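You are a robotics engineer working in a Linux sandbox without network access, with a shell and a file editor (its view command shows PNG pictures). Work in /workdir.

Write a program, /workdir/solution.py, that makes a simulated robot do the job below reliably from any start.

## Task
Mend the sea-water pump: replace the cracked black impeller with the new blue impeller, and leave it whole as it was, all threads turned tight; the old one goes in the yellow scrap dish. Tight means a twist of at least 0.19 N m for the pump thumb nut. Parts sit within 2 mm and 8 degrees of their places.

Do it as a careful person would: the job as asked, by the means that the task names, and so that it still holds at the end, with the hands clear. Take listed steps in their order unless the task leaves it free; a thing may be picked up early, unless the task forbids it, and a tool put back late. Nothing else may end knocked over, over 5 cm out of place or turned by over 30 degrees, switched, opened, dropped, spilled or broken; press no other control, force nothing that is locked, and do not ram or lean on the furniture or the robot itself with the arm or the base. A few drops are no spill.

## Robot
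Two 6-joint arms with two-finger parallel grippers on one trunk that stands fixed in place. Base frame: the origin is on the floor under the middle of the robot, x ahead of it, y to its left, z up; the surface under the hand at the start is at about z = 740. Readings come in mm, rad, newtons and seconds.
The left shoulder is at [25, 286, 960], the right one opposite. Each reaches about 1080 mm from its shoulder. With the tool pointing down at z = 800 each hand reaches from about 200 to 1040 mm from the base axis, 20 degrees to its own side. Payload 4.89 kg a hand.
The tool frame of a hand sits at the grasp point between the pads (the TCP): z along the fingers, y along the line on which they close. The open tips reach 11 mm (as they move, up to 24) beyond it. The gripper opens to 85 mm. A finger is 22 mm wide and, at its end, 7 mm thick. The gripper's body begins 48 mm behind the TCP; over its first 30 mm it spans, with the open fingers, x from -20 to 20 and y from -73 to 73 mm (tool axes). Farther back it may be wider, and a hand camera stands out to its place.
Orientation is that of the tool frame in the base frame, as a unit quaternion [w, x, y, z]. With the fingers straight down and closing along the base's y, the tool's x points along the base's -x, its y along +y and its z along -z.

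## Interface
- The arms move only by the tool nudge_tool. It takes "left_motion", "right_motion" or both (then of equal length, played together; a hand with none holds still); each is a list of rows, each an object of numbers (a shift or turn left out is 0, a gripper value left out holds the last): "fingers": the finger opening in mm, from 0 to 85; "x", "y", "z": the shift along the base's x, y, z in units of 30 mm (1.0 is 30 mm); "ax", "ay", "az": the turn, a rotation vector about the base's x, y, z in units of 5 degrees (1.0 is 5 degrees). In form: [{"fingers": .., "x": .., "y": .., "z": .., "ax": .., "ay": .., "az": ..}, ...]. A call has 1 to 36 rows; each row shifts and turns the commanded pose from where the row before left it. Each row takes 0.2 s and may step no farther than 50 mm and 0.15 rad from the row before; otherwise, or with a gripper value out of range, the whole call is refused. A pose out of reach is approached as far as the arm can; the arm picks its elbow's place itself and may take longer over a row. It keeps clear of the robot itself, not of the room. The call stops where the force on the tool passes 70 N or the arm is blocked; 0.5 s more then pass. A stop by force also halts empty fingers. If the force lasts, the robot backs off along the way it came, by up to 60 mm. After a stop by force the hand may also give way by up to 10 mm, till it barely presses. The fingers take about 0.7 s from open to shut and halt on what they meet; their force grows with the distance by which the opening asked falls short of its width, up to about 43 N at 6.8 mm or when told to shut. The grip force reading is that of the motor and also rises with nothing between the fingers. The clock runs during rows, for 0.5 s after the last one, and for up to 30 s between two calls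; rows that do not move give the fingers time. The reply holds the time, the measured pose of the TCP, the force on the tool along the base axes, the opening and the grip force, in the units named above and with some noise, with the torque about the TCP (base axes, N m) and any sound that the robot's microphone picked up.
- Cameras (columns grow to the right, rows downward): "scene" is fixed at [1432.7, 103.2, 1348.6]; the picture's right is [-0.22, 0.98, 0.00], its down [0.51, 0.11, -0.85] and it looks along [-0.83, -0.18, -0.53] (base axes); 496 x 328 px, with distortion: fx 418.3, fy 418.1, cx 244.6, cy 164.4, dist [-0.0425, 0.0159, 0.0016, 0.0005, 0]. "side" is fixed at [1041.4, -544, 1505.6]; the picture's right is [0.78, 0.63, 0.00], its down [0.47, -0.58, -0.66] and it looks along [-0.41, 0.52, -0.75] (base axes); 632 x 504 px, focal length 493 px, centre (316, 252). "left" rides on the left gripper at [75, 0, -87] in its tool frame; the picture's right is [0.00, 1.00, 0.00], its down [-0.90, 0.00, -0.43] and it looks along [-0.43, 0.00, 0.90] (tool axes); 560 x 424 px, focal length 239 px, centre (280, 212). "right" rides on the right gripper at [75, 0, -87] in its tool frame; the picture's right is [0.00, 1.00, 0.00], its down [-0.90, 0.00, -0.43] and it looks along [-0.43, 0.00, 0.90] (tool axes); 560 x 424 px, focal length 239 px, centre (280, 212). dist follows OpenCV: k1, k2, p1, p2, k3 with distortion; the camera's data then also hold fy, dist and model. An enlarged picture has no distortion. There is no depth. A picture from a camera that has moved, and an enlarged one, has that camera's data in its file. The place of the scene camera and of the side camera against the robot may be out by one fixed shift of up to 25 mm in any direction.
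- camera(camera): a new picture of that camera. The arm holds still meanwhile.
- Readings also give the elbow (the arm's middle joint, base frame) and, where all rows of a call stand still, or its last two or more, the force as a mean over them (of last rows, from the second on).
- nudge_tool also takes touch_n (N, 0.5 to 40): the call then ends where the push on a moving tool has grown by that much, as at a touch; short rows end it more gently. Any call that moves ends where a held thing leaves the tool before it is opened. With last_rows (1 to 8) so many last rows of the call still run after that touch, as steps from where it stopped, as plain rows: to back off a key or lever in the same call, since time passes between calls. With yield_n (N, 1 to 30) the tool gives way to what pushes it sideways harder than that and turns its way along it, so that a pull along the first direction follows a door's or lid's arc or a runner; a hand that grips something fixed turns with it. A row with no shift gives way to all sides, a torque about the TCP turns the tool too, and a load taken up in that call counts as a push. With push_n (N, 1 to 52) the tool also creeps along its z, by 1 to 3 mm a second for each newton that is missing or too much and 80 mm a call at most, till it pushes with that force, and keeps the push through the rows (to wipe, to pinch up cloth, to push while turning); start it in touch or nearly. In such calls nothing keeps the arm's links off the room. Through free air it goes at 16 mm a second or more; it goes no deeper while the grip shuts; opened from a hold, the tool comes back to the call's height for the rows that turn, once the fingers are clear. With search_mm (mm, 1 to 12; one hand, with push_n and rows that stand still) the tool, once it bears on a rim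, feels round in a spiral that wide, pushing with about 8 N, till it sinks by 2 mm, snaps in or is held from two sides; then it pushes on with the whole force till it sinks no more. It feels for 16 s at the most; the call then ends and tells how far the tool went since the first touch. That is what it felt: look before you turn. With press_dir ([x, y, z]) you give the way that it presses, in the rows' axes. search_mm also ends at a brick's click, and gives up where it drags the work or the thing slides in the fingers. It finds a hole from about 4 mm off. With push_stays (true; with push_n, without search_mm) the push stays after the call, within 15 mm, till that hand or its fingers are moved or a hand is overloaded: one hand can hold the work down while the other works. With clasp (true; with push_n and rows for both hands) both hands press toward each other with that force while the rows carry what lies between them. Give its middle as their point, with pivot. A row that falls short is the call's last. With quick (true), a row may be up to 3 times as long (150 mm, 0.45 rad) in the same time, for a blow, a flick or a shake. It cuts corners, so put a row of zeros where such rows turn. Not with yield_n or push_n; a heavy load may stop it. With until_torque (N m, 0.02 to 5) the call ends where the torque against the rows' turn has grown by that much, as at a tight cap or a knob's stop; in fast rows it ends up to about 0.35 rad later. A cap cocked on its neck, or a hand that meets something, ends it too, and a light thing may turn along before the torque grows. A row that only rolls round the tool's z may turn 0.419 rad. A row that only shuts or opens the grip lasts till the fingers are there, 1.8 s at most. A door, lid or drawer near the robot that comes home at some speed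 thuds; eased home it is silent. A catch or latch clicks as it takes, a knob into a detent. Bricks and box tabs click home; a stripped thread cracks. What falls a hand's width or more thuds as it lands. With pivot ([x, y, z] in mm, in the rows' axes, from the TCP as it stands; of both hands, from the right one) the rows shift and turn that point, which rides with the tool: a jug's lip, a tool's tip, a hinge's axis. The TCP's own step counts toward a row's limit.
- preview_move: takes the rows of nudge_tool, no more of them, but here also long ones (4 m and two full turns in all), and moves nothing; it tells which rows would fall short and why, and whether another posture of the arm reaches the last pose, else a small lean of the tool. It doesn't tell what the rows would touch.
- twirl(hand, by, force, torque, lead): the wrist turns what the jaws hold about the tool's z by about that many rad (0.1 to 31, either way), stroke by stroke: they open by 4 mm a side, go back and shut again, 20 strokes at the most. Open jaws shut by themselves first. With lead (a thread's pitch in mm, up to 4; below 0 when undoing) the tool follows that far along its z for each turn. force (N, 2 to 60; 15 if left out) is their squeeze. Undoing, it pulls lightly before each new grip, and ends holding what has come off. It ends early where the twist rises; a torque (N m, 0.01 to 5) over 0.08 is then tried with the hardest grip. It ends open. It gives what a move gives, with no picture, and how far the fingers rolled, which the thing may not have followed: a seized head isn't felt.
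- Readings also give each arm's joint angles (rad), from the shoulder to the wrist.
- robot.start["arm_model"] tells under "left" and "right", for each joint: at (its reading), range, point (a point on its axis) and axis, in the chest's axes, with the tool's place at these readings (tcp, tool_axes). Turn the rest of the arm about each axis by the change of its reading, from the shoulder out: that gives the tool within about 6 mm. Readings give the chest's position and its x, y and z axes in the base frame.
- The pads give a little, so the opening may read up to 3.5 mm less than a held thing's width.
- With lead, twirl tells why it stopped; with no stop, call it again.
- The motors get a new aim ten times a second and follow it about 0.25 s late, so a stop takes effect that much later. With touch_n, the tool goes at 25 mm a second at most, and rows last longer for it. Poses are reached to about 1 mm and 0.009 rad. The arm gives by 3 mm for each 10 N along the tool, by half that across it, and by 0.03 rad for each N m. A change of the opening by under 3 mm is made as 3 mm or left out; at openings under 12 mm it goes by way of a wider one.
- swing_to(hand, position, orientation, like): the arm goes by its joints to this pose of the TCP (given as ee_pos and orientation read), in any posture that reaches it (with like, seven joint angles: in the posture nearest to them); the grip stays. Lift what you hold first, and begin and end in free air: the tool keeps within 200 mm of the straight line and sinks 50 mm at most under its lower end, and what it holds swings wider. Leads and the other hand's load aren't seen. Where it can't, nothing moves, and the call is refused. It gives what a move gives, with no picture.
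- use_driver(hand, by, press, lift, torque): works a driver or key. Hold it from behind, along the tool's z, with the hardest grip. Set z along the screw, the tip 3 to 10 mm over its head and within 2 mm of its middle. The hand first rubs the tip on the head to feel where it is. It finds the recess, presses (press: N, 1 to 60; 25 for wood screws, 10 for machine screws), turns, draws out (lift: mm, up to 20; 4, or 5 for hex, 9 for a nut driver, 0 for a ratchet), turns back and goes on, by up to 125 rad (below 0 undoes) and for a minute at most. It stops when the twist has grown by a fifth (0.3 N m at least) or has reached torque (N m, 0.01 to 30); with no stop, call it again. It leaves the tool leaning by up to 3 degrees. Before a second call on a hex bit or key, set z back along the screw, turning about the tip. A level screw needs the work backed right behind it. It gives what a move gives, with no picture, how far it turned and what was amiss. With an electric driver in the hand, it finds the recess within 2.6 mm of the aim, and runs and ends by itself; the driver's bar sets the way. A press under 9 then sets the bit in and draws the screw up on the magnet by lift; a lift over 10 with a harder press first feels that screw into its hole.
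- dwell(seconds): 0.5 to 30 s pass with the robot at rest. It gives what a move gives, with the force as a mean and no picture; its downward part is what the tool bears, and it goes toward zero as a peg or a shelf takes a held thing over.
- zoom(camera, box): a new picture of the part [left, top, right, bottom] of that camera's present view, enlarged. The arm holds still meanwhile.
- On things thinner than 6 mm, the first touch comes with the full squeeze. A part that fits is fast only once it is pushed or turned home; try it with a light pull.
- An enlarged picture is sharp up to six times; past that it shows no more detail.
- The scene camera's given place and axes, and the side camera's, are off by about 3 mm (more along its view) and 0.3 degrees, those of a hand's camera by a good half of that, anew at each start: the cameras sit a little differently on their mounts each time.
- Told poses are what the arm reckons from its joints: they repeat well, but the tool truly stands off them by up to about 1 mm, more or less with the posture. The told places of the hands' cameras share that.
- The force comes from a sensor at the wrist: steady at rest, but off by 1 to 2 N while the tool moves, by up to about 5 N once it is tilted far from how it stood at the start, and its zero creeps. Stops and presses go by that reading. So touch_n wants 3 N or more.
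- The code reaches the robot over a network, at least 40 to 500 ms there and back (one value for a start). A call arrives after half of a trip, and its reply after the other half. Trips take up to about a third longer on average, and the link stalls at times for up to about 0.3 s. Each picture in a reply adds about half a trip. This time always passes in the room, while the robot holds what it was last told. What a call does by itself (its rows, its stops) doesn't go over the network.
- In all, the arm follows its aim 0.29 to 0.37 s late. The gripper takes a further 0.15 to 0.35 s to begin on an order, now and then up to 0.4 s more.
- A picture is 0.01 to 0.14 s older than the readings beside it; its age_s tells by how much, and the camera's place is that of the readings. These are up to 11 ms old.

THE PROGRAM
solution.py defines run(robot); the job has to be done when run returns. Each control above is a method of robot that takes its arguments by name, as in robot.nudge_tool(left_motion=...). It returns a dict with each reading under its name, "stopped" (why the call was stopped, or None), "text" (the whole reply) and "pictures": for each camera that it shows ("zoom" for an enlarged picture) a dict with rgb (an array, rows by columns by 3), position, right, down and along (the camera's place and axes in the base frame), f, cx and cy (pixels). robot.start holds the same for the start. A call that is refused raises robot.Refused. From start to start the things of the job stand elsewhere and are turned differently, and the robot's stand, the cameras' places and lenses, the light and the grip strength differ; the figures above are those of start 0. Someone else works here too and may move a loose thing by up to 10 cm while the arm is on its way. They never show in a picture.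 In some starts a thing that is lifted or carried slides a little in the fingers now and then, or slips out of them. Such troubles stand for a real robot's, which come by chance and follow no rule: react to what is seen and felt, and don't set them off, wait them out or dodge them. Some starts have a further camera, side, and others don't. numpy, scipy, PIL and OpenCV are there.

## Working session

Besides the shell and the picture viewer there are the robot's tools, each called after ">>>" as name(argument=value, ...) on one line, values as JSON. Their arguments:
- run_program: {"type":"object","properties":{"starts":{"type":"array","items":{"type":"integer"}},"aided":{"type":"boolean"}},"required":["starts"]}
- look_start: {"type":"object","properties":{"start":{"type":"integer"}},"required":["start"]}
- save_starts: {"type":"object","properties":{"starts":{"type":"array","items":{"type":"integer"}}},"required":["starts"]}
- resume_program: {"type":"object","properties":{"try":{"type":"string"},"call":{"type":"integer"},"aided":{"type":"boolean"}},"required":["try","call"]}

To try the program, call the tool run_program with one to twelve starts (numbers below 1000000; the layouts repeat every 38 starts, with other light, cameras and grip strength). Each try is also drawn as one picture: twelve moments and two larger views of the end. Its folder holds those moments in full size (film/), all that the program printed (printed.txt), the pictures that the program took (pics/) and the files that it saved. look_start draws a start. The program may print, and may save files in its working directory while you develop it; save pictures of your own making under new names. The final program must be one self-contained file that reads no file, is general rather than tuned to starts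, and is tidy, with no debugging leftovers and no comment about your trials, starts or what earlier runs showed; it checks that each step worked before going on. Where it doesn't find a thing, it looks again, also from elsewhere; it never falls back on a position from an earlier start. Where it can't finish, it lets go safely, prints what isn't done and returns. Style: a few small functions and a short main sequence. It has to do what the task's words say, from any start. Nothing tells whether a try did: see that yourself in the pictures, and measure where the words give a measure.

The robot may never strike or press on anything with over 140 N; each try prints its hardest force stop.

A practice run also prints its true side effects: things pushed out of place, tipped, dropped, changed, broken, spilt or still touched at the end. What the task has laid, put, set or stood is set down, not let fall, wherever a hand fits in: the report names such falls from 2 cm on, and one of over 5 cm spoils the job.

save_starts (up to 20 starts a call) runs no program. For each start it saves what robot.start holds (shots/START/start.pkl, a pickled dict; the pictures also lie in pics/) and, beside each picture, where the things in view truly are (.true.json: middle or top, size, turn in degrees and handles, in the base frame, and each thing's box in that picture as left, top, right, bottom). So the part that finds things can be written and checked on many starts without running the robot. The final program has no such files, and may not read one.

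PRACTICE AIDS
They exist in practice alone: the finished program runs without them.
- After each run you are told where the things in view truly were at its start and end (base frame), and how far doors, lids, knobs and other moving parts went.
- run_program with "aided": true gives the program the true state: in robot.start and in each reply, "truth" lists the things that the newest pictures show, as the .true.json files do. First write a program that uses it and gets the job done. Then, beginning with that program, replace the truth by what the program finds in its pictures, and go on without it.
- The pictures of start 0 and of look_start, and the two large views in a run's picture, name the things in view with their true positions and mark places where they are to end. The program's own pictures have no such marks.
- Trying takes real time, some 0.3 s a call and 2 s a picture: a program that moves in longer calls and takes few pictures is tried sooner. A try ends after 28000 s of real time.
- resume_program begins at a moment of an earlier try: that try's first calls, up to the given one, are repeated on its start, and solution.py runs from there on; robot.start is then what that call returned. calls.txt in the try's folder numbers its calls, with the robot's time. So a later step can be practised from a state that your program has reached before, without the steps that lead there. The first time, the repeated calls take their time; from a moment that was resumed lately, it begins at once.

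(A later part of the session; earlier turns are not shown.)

>>> run_program(starts=[200,201,202,203,204,205,206,207,208,209,210,211])

```text
start 200: the program ran to its end; ended at 852 s after 437 calls; force stops 0; side effects: none; picture: runs/044_start200/film.png
truly, at the start (base frame, mm): new blue impeller middle [587.0, 4.0, 760.0], turned 167.0 degrees; pump chamber middle [795.0, -104.0, 808.0], turned 180.0 degrees; pump cover middle [795.0, -104.0, 830.0], turned -180.0 degrees; pump thumb nut middle [795.0, -134.0, 833.0], turned -180.0 degrees; pump thumb nut middle [829.0, -76.0, 833.0], turned -180.0 degrees; pump thumb nut middle [761.0, -76.0, 833.0], turned -180.0 degrees; yellow scrap dish inside top [495.0, -90.0, 753.0], turned -180.0 degrees; pump leaflet middle [716.0, -377.0, 873.0], turned 179.0 degrees
truly, at the end (base frame, mm): new blue impeller middle [796.0, -94.0, 806.0], turned -179.0 degrees; pump chamber middle [795.0, -104.0, 808.0], turned 180.0 degrees; pump cover middle [795.0, -104.0, 830.0], turned 180.0 degrees; pump thumb nut middle [795.0, -133.0, 833.0], turned 83.0 degrees; pump thumb nut middle [829.0, -75.0, 833.0], turned 46.0 degrees; pump thumb nut middle [762.0, -75.0, 833.0], turned -83.0 degrees; cracked black impeller middle [495.0, -90.0, 764.0], turned 180.0 degrees; yellow scrap dish inside top [495.0, -89.0, 753.0], turned 180.0 degrees; yellow scrap dish middle [495.0, -89.0, 761.0], turned 180.0 degrees
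The pump is mended.

start 201: the program ran to its end; ended at 650 s after 355 calls; force stops 0; side effects: none; picture: runs/044_start201/film.png
truly, at the start (base frame, mm): new blue impeller middle [672.0, 220.0, 760.0], turned -136.0 degrees; pump chamber middle [795.0, 46.0, 808.0], turned 180.0 degrees; pump cover middle [795.0, 46.0, 830.0], turned -180.0 degrees; pump thumb nut middle [795.0, 16.0, 833.0], turned -180.0 degrees; pump thumb nut middle [829.0, 74.0, 833.0], turned -180.0 degrees; pump thumb nut middle [761.0, 74.0, 833.0], turned -180.0 degrees; yellow scrap dish inside top [495.0, 60.0, 753.0], turned -180.0 degrees; pump leaflet middle [809.0, -213.0, 873.0], turned -179.0 degrees; yellow scrap dish middle [495.0, 60.0, 761.0], turned -180.0 degrees
truly, at the end (base frame, mm): new blue impeller middle [795.0, 56.0, 806.0], turned -120.0 degrees; pump chamber middle [795.0, 46.0, 808.0], turned -180.0 degrees; pump cover middle [603.0, 155.0, 758.0], turned 171.0 degrees; pump thumb nut middle [833.0, 185.0, 756.0], turned 119.0 degrees; pump thumb nut middle [696.0, 180.0, 756.0], turned 114.0 degrees; pump thumb nut middle [765.0, 186.0, 756.0], turned 114.0 degrees; cracked black impeller middle [495.0, 61.0, 764.0], turned -180.0 degrees; yellow scrap dish inside top [495.0, 61.0, 753.0], turned -180.0 degrees; yellow scrap dish middle [495.0, 61.0, 761.0], turned -180.0 degrees; pump pedestal middle [795.0, 56.0, 793.0], turned -180.0 degrees; pump kit board middle [795.0, 81.0, 744.0], turned 180.0 degrees; pump leaflet middle [809.0, -213.0, 873.0], turned -179.0 degrees
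truly, parts that move: blue mailer left front ear turns from 90 (shut) to 0 (open) degrees: -0 at the start, -0 to -0 on the way, -0 at the end; blue mailer front wall turns from 90 (shut) to 0 (open) degrees: 0 at the start, 0 to 0 on the way, 0 at the end; blue mailer right front ear turns from 90 (shut) to 0 (open) degrees: -0 at the start, -0 to -0 on the way, -0 at the end
Trouble: the cover has moved.
Trouble: the cover is not in the fingers.
Trouble: the cover is not in the fingers.
Trouble: the cover is not in the fingers.
Trouble: the cover is not in the fingers.
Trouble: the cover is not in the fingers.
Trouble: the cover is not in the fingers.
Trouble: the cover is not in the fingers.
Trouble: the cover is not in the fingers.
Trouble: the cover is not in the fingers.
Not done: put on the cover, put on the thumb nut, put on the thumb nut, put on the thumb nut, tighten the thumb nut, tighten the thumb nut, tighten the thumb nut, put the pump back, see that the old impeller is in the dish.

start 202: the program ran to its end; ended at 1146 s after 494 calls; force stops 0; side effects: none; picture: runs/044_start202/film.png
truly, at the start (base frame, mm): new blue impeller middle [741.0, 81.0, 760.0], turned -25.0 degrees; pump chamber middle [895.0, -104.0, 808.0], turned 180.0 degrees; pump cover middle [895.0, -104.0, 830.0], turned 180.0 degrees; pump thumb nut middle [895.0, -134.0, 833.0], turned 180.0 degrees; pump thumb nut middle [929.0, -76.0, 833.0], turned 180.0 degrees; pump thumb nut middle [861.0, -76.0, 833.0], turned 180.0 degrees; yellow scrap dish inside top [595.0, -90.0, 753.0], turned 180.0 degrees; yellow scrap dish middle [595.0, -90.0, 761.0], turned 180.0 degrees; pump leaflet middle [835.0, -374.0, 873.0], turned -176.0 degrees
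truly, at the end (base frame, mm): new blue impeller middle [900.0, -94.0, 806.0], turned 1.0 degrees; pump chamber middle [900.0, -104.0, 808.0], turned -179.0 degrees; pump cover middle [901.0, -103.0, 830.0], turned -179.0 degrees; pump thumb nut middle [901.0, -133.0, 833.0], turned 86.0 degrees; pump thumb nut middle [934.0, -74.0, 833.0], turned 70.0 degrees; pump thumb nut middle [866.0, -75.0, 833.0], turned 81.0 degrees; cracked black impeller middle [597.0, -90.0, 764.0], turned 180.0 degrees; yellow scrap dish inside top [596.0, -90.0, 753.0], turned 180.0 degrees; yellow scrap dish middle [596.0, -90.0, 761.0], turned 180.0 degrees
Trouble: the cover has slid in the fingers.
The pump is mended.

start 203: the program ran to its end; ended at 889 s after 456 calls; force stops 0; side effects: none; picture: runs/044_start203/film.png
truly, at the start (base frame, mm): new blue impeller middle [620.0, 59.0, 760.0], turned -73.0 degrees; pump chamber middle [845.0, -54.0, 808.0], turned 180.0 degrees; pump cover middle [845.0, -54.0, 830.0], turned 180.0 degrees; pump thumb nut middle [845.0, -84.0, 833.0], turned 180.0 degrees; pump thumb nut middle [879.0, -26.0, 833.0], turned 180.0 degrees; pump thumb nut middle [811.0, -26.0, 833.0], turned 180.0 degrees; yellow scrap dish inside top [545.0, -40.0, 753.0], turned 180.0 degrees; yellow scrap dish middle [545.0, -40.0, 761.0], turned 180.0 degrees; pump leaflet middle [822.0, -305.0, 873.0], turned 178.0 degrees
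truly, at the end (base frame, mm): new blue impeller middle [848.0, -44.0, 806.0], turned -60.0 degrees; pump chamber middle [849.0, -54.0, 808.0], turned -180.0 degrees; pump cover middle [848.0, -54.0, 830.0], turned -180.0 degrees; pump thumb nut middle [848.0, -83.0, 833.0], turned 86.0 degrees; pump thumb nut middle [882.0, -24.0, 833.0], turned 59.0 degrees; pump thumb nut middle [814.0, -25.0, 833.0], turned 68.0 degrees; cracked black impeller middle [546.0, -39.0, 764.0], turned 180.0 degrees; yellow scrap dish inside top [546.0, -40.0, 753.0], turned -180.0 degrees; yellow scrap dish middle [546.0, -40.0, 761.0], turned -180.0 degrees
The pump is mended.

start 204: the program ran to its end; ended at 785 s after 350 calls; force stops 0; side effects: none; picture: runs/044_start204/film.png
truly, at the start (base frame, mm): new blue impeller middle [644.0, -1.0, 760.0], turned 158.0 degrees; pump chamber middle [795.0, -104.0, 808.0], turned 180.0 degrees; pump cover middle [795.0, -104.0, 830.0], turned -180.0 degrees; pump thumb nut middle [795.0, -134.0, 833.0], turned -180.0 degrees; pump thumb nut middle [829.0, -76.0, 833.0], turned -180.0 degrees; pump thumb nut middle [761.0, -76.0, 833.0], turned -180.0 degrees; yellow scrap dish inside top [495.0, -90.0, 753.0], turned -180.0 degrees; yellow scrap dish middle [495.0, -90.0, 761.0], turned -180.0 degrees; pump leaflet middle [837.0, -371.0, 873.0], turned -175.0 degrees; pump pedestal middle [795.0, -95.0, 793.0], turned -180.0 degrees
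truly, at the end (base frame, mm): new blue impeller middle [795.0, -95.0, 806.0], turned -180.0 degrees; pump chamber middle [794.0, -104.0, 808.0], turned -180.0 degrees; pump cover middle [576.0, 47.0, 758.0], turned 179.0 degrees; pump thumb nut middle [695.0, 35.0, 756.0], turned 88.0 degrees; pump thumb nut middle [810.0, 33.0, 756.0], turned 84.0 degrees; pump thumb nut middle [765.0, 34.0, 756.0], turned 84.0 degrees; cracked black impeller middle [495.0, -90.0, 764.0], turned 180.0 degrees; yellow scrap dish inside top [495.0, -90.0, 753.0], turned 180.0 degrees; yellow scrap dish middle [495.0, -90.0, 761.0], turned 180.0 degrees; pump pedestal middle [795.0, -95.0, 793.0], turned 180.0 degrees; pump kit board middle [795.0, -70.0, 744.0], turned 180.0 degrees; pump leaflet middle [837.0, -371.0, 873.0], turned -175.0 degrees
Trouble: the cover has moved.
Trouble: the cover is not in the fingers.
Trouble: the cover is not in the fingers.
Trouble: the cover is not in the fingers.
Trouble: the cover is not in the fingers.
Trouble: the cover is not in the fingers.
Trouble: the cover is not in the fingers.
Trouble: the cover is not in the fingers.
Trouble: the cover is not in the fingers.
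Trouble: the cover is not in the fingers.
Not done: put on the cover, put on the thumb nut, put on the thumb nut, put on the thumb nut, tighten the thumb nut, tighten the thumb nut, tighten the thumb nut, put the pump back, see that the old impeller is in the dish.

start 205: the program ran to its end; ended at 881 s after 452 calls; force stops 0; side effects: none; picture: runs/044_start205/film.png
truly, at the start (base frame, mm): new blue impeller middle [654.0, 152.0, 760.0], turned 111.0 degrees; pump chamber middle [845.0, -4.0, 808.0], turned 180.0 degrees; pump cover middle [845.0, -4.0, 830.0], turned 180.0 degrees; pump thumb nut middle [845.0, -34.0, 833.0], turned 180.0 degrees; pump thumb nut middle [879.0, 24.0, 833.0], turned 180.0 degrees; pump thumb nut middle [811.0, 24.0, 833.0], turned 180.0 degrees; yellow scrap dish inside top [545.0, 10.0, 753.0], turned 180.0 degrees; pump leaflet middle [764.0, -277.0, 873.0], turned 174.0 degrees; yellow scrap dish middle [545.0, 10.0, 761.0], turned 180.0 degrees
truly, at the end (base frame, mm): new blue impeller middle [844.0, 5.0, 806.0], turned 59.0 degrees; pump chamber middle [844.0, -4.0, 808.0], turned -180.0 degrees; pump cover middle [844.0, -5.0, 830.0], turned -180.0 degrees; pump thumb nut middle [844.0, -34.0, 833.0], turned 81.0 degrees; pump thumb nut middle [878.0, 24.0, 833.0], turned 64.0 degrees; pump thumb nut middle [810.0, 24.0, 833.0], turned 62.0 degrees; cracked black impeller middle [546.0, 8.0, 764.0], turned -180.0 degrees; yellow scrap dish inside top [546.0, 9.0, 753.0], turned 180.0 degrees; yellow scrap dish middle [546.0, 9.0, 761.0], turned 180.0 degrees
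The pump is mended.

start 206: the program ran to its end; ended at 962 s after 466 calls; force stops 0; side effects: none; picture: runs/044_start206/film.png
truly, at the start (base frame, mm): new blue impeller middle [690.0, 51.0, 760.0], turned -69.0 degrees; pump chamber middle [845.0, -54.0, 808.0], turned 180.0 degrees; pump cover middle [845.0, -54.0, 830.0], turned 180.0 degrees; pump thumb nut middle [845.0, -84.0, 833.0], turned 180.0 degrees; pump thumb nut middle [879.0, -26.0, 833.0], turned 180.0 degrees; pump thumb nut middle [811.0, -26.0, 833.0], turned 180.0 degrees; yellow scrap dish inside top [545.0, -40.0, 753.0], turned 180.0 degrees; yellow scrap dish middle [545.0, -40.0, 761.0], turned 180.0 degrees; pump leaflet middle [868.0, -316.0, 873.0], turned 178.0 degrees; pump pedestal middle [845.0, -45.0, 793.0], turned 180.0 degrees
truly, at the end (base frame, mm): new blue impeller middle [846.0, -46.0, 806.0], turned -1.0 degrees; pump chamber middle [846.0, -55.0, 808.0], turned 179.0 degrees; pump cover middle [846.0, -56.0, 830.0], turned 179.0 degrees; pump thumb nut middle [845.0, -85.0, 833.0], turned 83.0 degrees; pump thumb nut middle [880.0, -27.0, 833.0], turned 64.0 degrees; pump thumb nut middle [812.0, -26.0, 833.0], turned 94.0 degrees; cracked black impeller middle [546.0, -41.0, 764.0], turned 180.0 degrees; yellow scrap dish inside top [545.0, -41.0, 753.0], turned 180.0 degrees; yellow scrap dish middle [545.0, -41.0, 761.0], turned 180.0 degrees
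Trouble: the new impeller has moved.
The pump is mended.

start 207: the program ran to its end; ended at 878 s after 426 calls; force stops 0; side effects: none; picture: runs/044_start207/film.png
truly, at the start (base frame, mm): new blue impeller middle [564.0, 48.0, 760.0], turned 23.0 degrees; pump chamber middle [795.0, -104.0, 808.0], turned 180.0 degrees; pump cover middle [795.0, -104.0, 830.0], turned 180.0 degrees; pump thumb nut middle [795.0, -134.0, 833.0], turned 180.0 degrees; pump thumb nut middle [829.0, -76.0, 833.0], turned 180.0 degrees; pump thumb nut middle [761.0, -76.0, 833.0], turned 180.0 degrees; yellow scrap dish inside top [495.0, -90.0, 753.0], turned 180.0 degrees; pump leaflet middle [813.0, -378.0, 873.0], turned 179.0 degrees; yellow scrap dish middle [495.0, -90.0, 761.0], turned 180.0 degrees; pump kit board middle [795.0, -70.0, 744.0], turned 180.0 degrees; pump pedestal middle [795.0, -95.0, 793.0], turned 180.0 degrees
truly, at the end (base frame, mm): new blue impeller middle [795.0, -95.0, 806.0], turned 60.0 degrees; pump chamber middle [795.0, -105.0, 808.0], turned 180.0 degrees; pump cover middle [795.0, -104.0, 830.0], turned -180.0 degrees; pump thumb nut middle [795.0, -134.0, 833.0], turned 81.0 degrees; pump thumb nut middle [829.0, -76.0, 833.0], turned 67.0 degrees; pump thumb nut middle [761.0, -76.0, 833.0], turned 68.0 degrees; cracked black impeller middle [495.0, -91.0, 764.0], turned -180.0 degrees; yellow scrap dish inside top [495.0, -90.0, 753.0], turned 180.0 degrees; yellow scrap dish middle [495.0, -90.0, 761.0], turned 180.0 degrees
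The pump is mended.

start 208: the program ran to its end; ended at 907 s after 458 calls; force stops 0; side effects: none; picture: runs/044_start208/film.png
truly, at the start (base frame, mm): new blue impeller middle [659.0, 41.0, 760.0], turned 81.0 degrees; pump chamber middle [795.0, -104.0, 808.0], turned 180.0 degrees; pump cover middle [795.0, -104.0, 830.0], turned 180.0 degrees; pump thumb nut middle [795.0, -134.0, 833.0], turned 180.0 degrees; pump thumb nut middle [829.0, -76.0, 833.0], turned 180.0 degrees; pump thumb nut middle [761.0, -76.0, 833.0], turned 180.0 degrees; yellow scrap dish inside top [495.0, -90.0, 753.0], turned 180.0 degrees; pump leaflet middle [791.0, -372.0, 873.0], turned 178.0 degrees; pump pedestal middle [795.0, -95.0, 793.0], turned 180.0 degrees; yellow scrap dish middle [495.0, -90.0, 761.0], turned 180.0 degrees; pump kit board middle [795.0, -70.0, 744.0], turned 180.0 degrees
truly, at the end (base frame, mm): new blue impeller middle [794.0, -95.0, 806.0], turned 120.0 degrees; pump chamber middle [794.0, -104.0, 808.0], turned 180.0 degrees; pump cover middle [794.0, -105.0, 830.0], turned 180.0 degrees; pump thumb nut middle [794.0, -134.0, 833.0], turned 67.0 degrees; pump thumb nut middle [828.0, -75.0, 833.0], turned 45.0 degrees; pump thumb nut middle [760.0, -75.0, 833.0], turned 67.0 degrees; cracked black impeller middle [495.0, -91.0, 764.0], turned -180.0 degrees; yellow scrap dish inside top [494.0, -90.0, 753.0], turned 180.0 degrees; yellow scrap dish middle [494.0, -90.0, 761.0], turned 180.0 degrees
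The pump is mended.

start 209: the program ran to its end; ended at 1019 s after 488 calls; force stops 0; side effects: none; picture: runs/044_start209/film.png
truly, at the start (base frame, mm): new blue impeller middle [711.0, -23.0, 760.0], turned 75.0 degrees; pump chamber middle [895.0, -154.0, 808.0], turned 180.0 degrees; pump cover middle [895.0, -154.0, 830.0], turned 180.0 degrees; pump thumb nut middle [895.0, -184.0, 833.0], turned 180.0 degrees; pump thumb nut middle [929.0, -126.0, 833.0], turned 180.0 degrees; pump thumb nut middle [861.0, -126.0, 833.0], turned 180.0 degrees; yellow scrap dish inside top [595.0, -140.0, 753.0], turned 180.0 degrees; pump leaflet middle [856.0, -421.0, 873.0], turned 176.0 degrees; yellow scrap dish middle [595.0, -140.0, 761.0], turned 180.0 degrees
truly, at the end (base frame, mm): new blue impeller middle [893.0, -144.0, 806.0], turned 120.0 degrees; pump chamber middle [893.0, -153.0, 808.0], turned 180.0 degrees; pump cover middle [893.0, -154.0, 830.0], turned 180.0 degrees; pump thumb nut middle [893.0, -183.0, 833.0], turned 67.0 degrees; pump thumb nut middle [927.0, -125.0, 833.0], turned -6.0 degrees; pump thumb nut middle [859.0, -125.0, 833.0], turned 78.0 degrees; cracked black impeller middle [595.0, -139.0, 764.0], turned -180.0 degrees; yellow scrap dish inside top [595.0, -139.0, 753.0], turned 180.0 degrees; yellow scrap dish middle [595.0, -139.0, 761.0], turned 180.0 degrees
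Trouble: the thumb nut has moved.
The pump is mended.

start 210: the program ran to its end; ended at 980 s after 513 calls; force stops 0; side effects: none; picture: runs/044_start210/film.png
truly, at the start (base frame, mm): new blue impeller middle [647.0, 120.0, 760.0], turned 54.0 degrees; pump chamber middle [845.0, -4.0, 808.0], turned 180.0 degrees; pump cover middle [845.0, -4.0, 830.0], turned 180.0 degrees; pump thumb nut middle [845.0, -34.0, 833.0], turned 180.0 degrees; pump thumb nut middle [879.0, 24.0, 833.0], turned 180.0 degrees; pump thumb nut middle [811.0, 24.0, 833.0], turned 180.0 degrees; yellow scrap dish inside top [545.0, 10.0, 753.0], turned 180.0 degrees; pump leaflet middle [856.0, -267.0, 873.0], turned -179.0 degrees; yellow scrap dish middle [545.0, 10.0, 761.0], turned 180.0 degrees
truly, at the end (base frame, mm): new blue impeller middle [844.0, 7.0, 806.0], turned -179.0 degrees; pump chamber middle [844.0, -3.0, 808.0], turned -179.0 degrees; pump cover middle [845.0, -3.0, 830.0], turned -179.0 degrees; pump thumb nut middle [845.0, -32.0, 833.0], turned 43.0 degrees; pump thumb nut middle [877.0, 27.0, 833.0], turned 68.0 degrees; pump thumb nut middle [810.0, 26.0, 833.0], turned 64.0 degrees; cracked black impeller middle [546.0, 10.0, 764.0], turned -180.0 degrees; yellow scrap dish inside top [545.0, 10.0, 753.0], turned 180.0 degrees; yellow scrap dish middle [545.0, 10.0, 761.0], turned 180.0 degrees
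Trouble: the new impeller does not go on.
Trouble: the new impeller has slid in the fingers.
Trouble: a part slipped out of the fingers.
The pump is mended.

start 211: the program ran to its end; ended at 927 s after 435 calls; force stops 0; side effects: none; picture: runs/044_start211/film.png
truly, at the start (base frame, mm): new blue impeller middle [650.0, 74.0, 760.0], turned -129.0 degrees; pump chamber middle [795.0, -104.0, 808.0], turned 180.0 degrees; pump cover middle [795.0, -104.0, 830.0], turned -180.0 degrees; pump thumb nut middle [795.0, -134.0, 833.0], turned -180.0 degrees; pump thumb nut middle [829.0, -76.0, 833.0], turned -180.0 degrees; pump thumb nut middle [761.0, -76.0, 833.0], turned -180.0 degrees; yellow scrap dish inside top [495.0, -90.0, 753.0], turned -180.0 degrees; pump leaflet middle [832.0, -373.0, 873.0], turned 175.0 degrees; yellow scrap dish middle [495.0, -90.0, 761.0], turned -180.0 degrees
truly, at the end (base frame, mm): new blue impeller middle [796.0, -95.0, 806.0], turned -120.0 degrees; pump chamber middle [797.0, -104.0, 808.0], turned -180.0 degrees; pump cover middle [797.0, -104.0, 830.0], turned 180.0 degrees; pump thumb nut middle [796.0, -134.0, 833.0], turned 85.0 degrees; pump thumb nut middle [830.0, -75.0, 833.0], turned 67.0 degrees; pump thumb nut middle [762.0, -75.0, 833.0], turned 66.0 degrees; cracked black impeller middle [496.0, -88.0, 764.0], turned -180.0 degrees; yellow scrap dish inside top [496.0, -90.0, 753.0], turned -180.0 degrees; yellow scrap dish middle [496.0, -90.0, 761.0], turned -180.0 degrees
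Trouble: a part slipped out of the fingers.
The pump is mended.
```

```bash
cd /workdir && ls runs/044_start201 runs/044_start201/pics | head -150; sed -n 255,360p runs/044_start201/calls.txt | cut -c1-260
```

```text
runs/044_start201:
calls.txt
film
film.png
pics
printed.txt
solution.py

runs/044_start201/pics:
000_left.json
000_left.png
000_right.json
000_right.png
000_scene.json
000_scene.png
000_side.json
000_side.png
004_right.json
004_right.png
010_zoom.json
010_zoom.png
012_zoom.json
012_zoom.png
014_zoom.json
014_zoom.png
017_zoom.json
017_zoom.png
019_zoom.json
019_zoom.png
021_zoom.json
021_zoom.png
024_left.json
024_left.png
026_zoom.json
026_zoom.png
027_zoom.json
027_zoom.png
067_zoom.json
067_zoom.png
070_left.json
070_left.png
072_zoom.json
072_zoom.png
073_zoom.json
073_zoom.png
108_zoom.json
108_zoom.png
111_left.json
111_left.png
113_zoom.json
113_zoom.png
114_zoom.json
114_zoom.png
149_zoom.json
149_zoom.png
151_left.json
151_left.png
153_zoom.json
153_zoom.png
154_zoom.json
154_zoom.png
169_zoom.json
169_zoom.png
172_left.json
172_left.png
174_zoom.json
174_zoom.png
175_zoom.json
175_zoom.png
190_zoom.json
190_zoom.png
192_left.json
192_left.png
194_zoom.json
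194_zoom.png
196_zoom.json
196_zoom.png
197_zoom.json
197_zoom.png
206_zoom.json
206_zoom.png
215_zoom.json
215_zoom.png
216_zoom.json
216_zoom.png
218_left.json
218_left.png
220_zoom.json
220_zoom.png
223_zoom.json
223_zoom.png
229_zoom.json
229_zoom.png
232_zoom.json
232_zoom.png
240_zoom.json
240_zoom.png
241_zoom.json
241_zoom.png
243_zoom.json
243_zoom.png
247_zoom.json
247_zoom.png
252_zoom.json
252_zoom.png
255_zoom.json
255_zoom.png
263_zoom.json
263_zoom.png
264_zoom.json
264_zoom.png
266_zoom.json
266_zoom.png
269_zoom.json
269_zoom.png
273_zoom.json
273_zoom.png
275_zoom.json
275_zoom.png
284_zoom.json
284_zoom.png
285_zoom.json
285_zoom.png
287_zoom.json
287_zoom.png
288_zoom.json
288_zoom.png
290_zoom.json
290_zoom.png
299_zoom.json
299_zoom.png
300_zoom.json
300_zoom.png
302_zoom.json
302_zoom.png
303_zoom.json
303_zoom.png
305_zoom.json
305_zoom.png
313_zoom.json
313_zoom.png
314_zoom.json
314_zoom.png
316_zoom.json
316_zoom.png
317_zoom.json
317_zoom.png
320_zoom.json
320_zoom.png
328_zoom.json
255 501.0 s nudge_tool
256 502.3 s nudge_tool
257 503.9 s nudge_tool
258 504.0 s zoom
259 504.4 s zoom
260 506.3 s nudge_tool
261 506.4 s zoom
262 507.0 s zoom
263 508.5 s nudge_tool
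264 508.6 s zoom
265 514.4 s nudge_tool
266 515.8 s nudge_tool
267 517.9 s nudge_tool
268 519.2 s nudge_tool
269 520.5 s nudge_tool
270 521.9 s nudge_tool
271 523.5 s nudge_tool
272 523.5 s zoom
273 524.1 s zoom
274 525.9 s nudge_tool
275 526.0 s zoom
276 526.4 s zoom
277 528.0 s nudge_tool
278 528.1 s zoom
279 536.0 s nudge_tool
280 537.4 s nudge_tool
281 539.5 s nudge_tool
282 540.8 s nudge_tool
283 542.0 s nudge_tool
284 543.3 s nudge_tool
285 545.1 s nudge_tool
286 545.2 s zoom
287 545.7 s zoom
288 547.6 s nudge_tool
289 547.6 s zoom
290 548.2 s zoom
291 550.0 s nudge_tool
292 550.1 s zoom
293 556.9 s nudge_tool
294 558.2 s nudge_tool
295 560.1 s nudge_tool
296 561.5 s nudge_tool
297 562.8 s nudge_tool
298 564.1 s nudge_tool
299 565.7 s nudge_tool
300 565.8 s zoom
301 566.4 s zoom
302 568.2 s nudge_tool
303 568.3 s zoom
304 568.8 s zoom
305 570.6 s nudge_tool
306 570.7 s zoom
307 579.1 s nudge_tool
308 580.4 s nudge_tool
309 582.7 s nudge_tool
310 584.2 s nudge_tool
311 585.4 s nudge_tool
312 586.7 s nudge_tool
313 588.3 s nudge_tool
314 588.4 s zoom
315 589.0 s zoom
316 590.6 s nudge_tool
317 590.6 s zoom
318 591.2 s zoom
319 593.0 s nudge_tool
320 593.1 s zoom
321 600.5 s nudge_tool
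322 601.9 s nudge_tool
323 603.8 s nudge_tool
324 605.1 s nudge_tool
325 606.3 s nudge_tool
326 607.6 s nudge_tool
327 609.2 s nudge_tool
328 609.2 s zoom
329 609.8 s zoom
330 611.7 s nudge_tool
331 611.7 s zoom
332 612.2 s zoom
333 614.0 s nudge_tool
334 614.0 s zoom
335 620.4 s nudge_tool
336 621.7 s nudge_tool
337 623.8 s nudge_tool
338 625.2 s nudge_tool
339 626.5 s nudge_tool
340 627.8 s nudge_tool
341 629.4 s nudge_tool
342 629.5 s zoom
343 629.9 s zoom
344 631.5 s nudge_tool
345 631.6 s zoom
346 632.2 s zoom
347 633.8 s nudge_tool
348 633.9 s zoom
349 641.0 s nudge_tool
350 642.4 s nudge_tool
351 644.3 s nudge_tool
352 645.6 s nudge_tool
353 646.8 s nudge_tool
354 648.1 s nudge_tool
355 650.0 s nudge_tool
```

View /workdir/runs/044_start201/film.png

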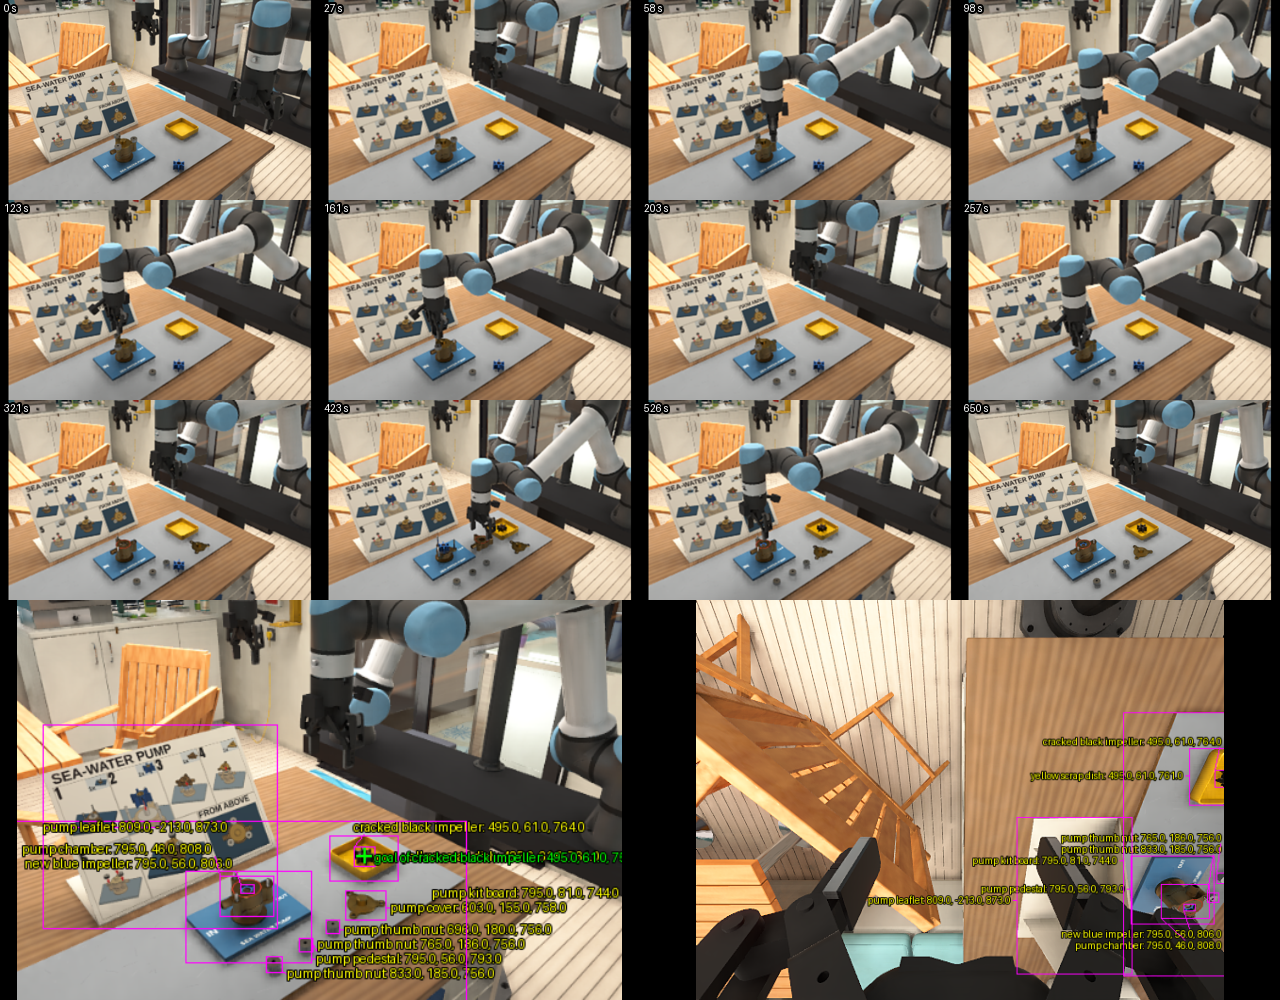

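```bash
cd /workdir && cat vt.py | head -80; cat mont.py; cat runs/044_start201/pics/273_zoom.json; ls runs/044_start201/pics | tail -40
```

```text
import sys,json,glob,time,numpy as np
from PIL import Image
exec(open('/workdir/src/1_parts.py').read()+open('/workdir/src/2_vision.py').read())
np.set_printoptions(precision=2,suppress=True,linewidth=200)
def load(f):
    p=json.load(open(f[:-4]+'.json')); p={k:(np.array(v) if isinstance(v,list) else v) for k,v in p.items()}
    p['rgb']=np.array(Image.open(f).convert('RGB')); return p
def m0():
    d=np.load('/workdir/d0.npy'); return moved(np.r_[d[:3],np.degrees(d[3:])])
def desc(at): return f"{at[:3,3]} yaw {yaw_of(at):.2f} rot {Rotation.from_matrix(at[:3,:3]@pose(yaw=-yaw_of(at))[:3,:3]).as_rotvec(degrees=True)[:2]}"
def overlay(view,part,at,size=620,pad=1.15):
    px=view.project(place(at,part.outline.mean(1))); c=(px.max(0)+px.min(0))/2; h=(px.max(0)-px.min(0)).max()/2*pad; k=size/(2*h)
    M=np.array([[k,0,size/2-k*c[0]],[0,k,size/2-k*c[1]]]); im=cv2.warpAffine(view.rgb,M,(size,size),flags=cv2.INTER_CUBIC).clip(0,255).astype(np.uint8)
    per=view.f/np.linalg.norm(at[:3,3]-view.camera[:3,3]); reach=max(.4*per,1.4)
    _,e,w=edges_near(view,part,at,reach); ok=w*(np.linalg.norm(e-px,axis=1)<.6*reach)
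    for q,o in zip(px@M[:,:2].T+M[:,2],ok): cv2.circle(im,(int(round(q[0]*16)),int(round(q[1]*16))),18,(0,255,0) if o>.5 else (255,0,255),-1,cv2.LINE_AA,4)
    return im
def sheet(ims,cols,out='/workdir/v/a.png'):
    ims=list(ims)
    while len(ims)%cols: ims.append(np.zeros_like(ims[0]))
    Image.fromarray(np.vstack([np.hstack(ims[i:i+cols]) for i in range(0,len(ims),cols)])).save(out)
def V(run,n,mount=None): return View(load(glob.glob(f'/workdir/runs/{run}/pics/{n:03d}_*.png')[0]),m0() if mount is None else mount)
import re,pickle
def picmap(run):
    calls=[int(l.split()[0].rstrip(':')) for l in open(f'/workdir/runs/{run}/calls.txt') if l.split() and l.split()[-1] in('zoom','camera')]
    fs=sorted(f for f in glob.glob(f'/workdir/runs/{run}/pics/*.png') if not f.split('/')[-1].startswith('000'))
    fs.sort(key=lambda f:int(f.split('/')[-1].split('_')[0]))
    return dict(zip(calls[-len(fs):],fs))
def mount_of(run):
    st=sorted(glob.glob(f'/workdir/runs/{run}/state_*.pkl'),key=lambda f:int(f.split('_')[-1][:-4]))
    return pickle.load(open(st[-1],'rb'))['mount']
import sys
from PIL import Image
def mont(files,out,cols,scale=1.0,crop=None):
    ims=[Image.open(f).convert('RGB') for f in files]
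    if crop: ims=[i.crop(crop) for i in ims]
    w=int(max(i.width for i in ims)*scale);h=int(max(i.height for i in ims)*scale)
    rows=(len(ims)+cols-1)//cols
    M=Image.new('RGB',(w*cols,h*rows))
    for k,i in enumerate(ims):
        M.paste(i.resize((int(i.width*scale),int(i.height*scale)),Image.LANCZOS),((k%cols)*w,(k//cols)*h))
    M.save(out)
if __name__=='__main__':
    mont(sys.argv[4:],sys.argv[1],int(sys.argv[2]),float(sys.argv[3]))
{"position": [469.3, 187.4, 977.0], "right": [-0.0079, 1.0, -0.0013], "down": [0.902, 0.0077, 0.4317], "along": [0.4317, 0.0022, -0.902], "f": 833.9, "cx": 281.6, "cy": 409.0, "age_s": 0.029}343_zoom.json
343_zoom.png
344_zoom.json
344_zoom.png
346_zoom.json
346_zoom.png
347_zoom.json
347_zoom.png
349_zoom.json
349_zoom.png
358_zoom.json
358_zoom.png
359_zoom.json
359_zoom.png
361_zoom.json
361_zoom.png
362_zoom.json
362_zoom.png
364_zoom.json
364_zoom.png
372_zoom.json
372_zoom.png
373_zoom.json
373_zoom.png
375_zoom.json
375_zoom.png
376_zoom.json
376_zoom.png
378_zoom.json
378_zoom.png
387_zoom.json
387_zoom.png
388_zoom.json
388_zoom.png
390_zoom.json
390_zoom.png
391_zoom.json
391_zoom.png
393_zoom.json
393_zoom.png
```

```bash
cd /workdir && python3 - <<'E'
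from PIL import Image, ImageDraw
import glob
fs=[f for f in sorted(glob.glob('runs/044_start201/pics/*.png')) if 262<=int(f.split('/')[-1][:3])<=305]
W=320;H=242
im=Image.new('RGB',(W*4,H*((len(fs)+3)//4)))
for i,f in enumerate(fs):
    a=Image.open(f).resize((W,H)); ImageDraw.Draw(a).text((3,3),f.split('/')[-1],fill=(255,0,0)); im.paste(a,((i%4)*W,(i//4)*H))
im.save('v/m201.png')
E
```

```text
(no output)
```

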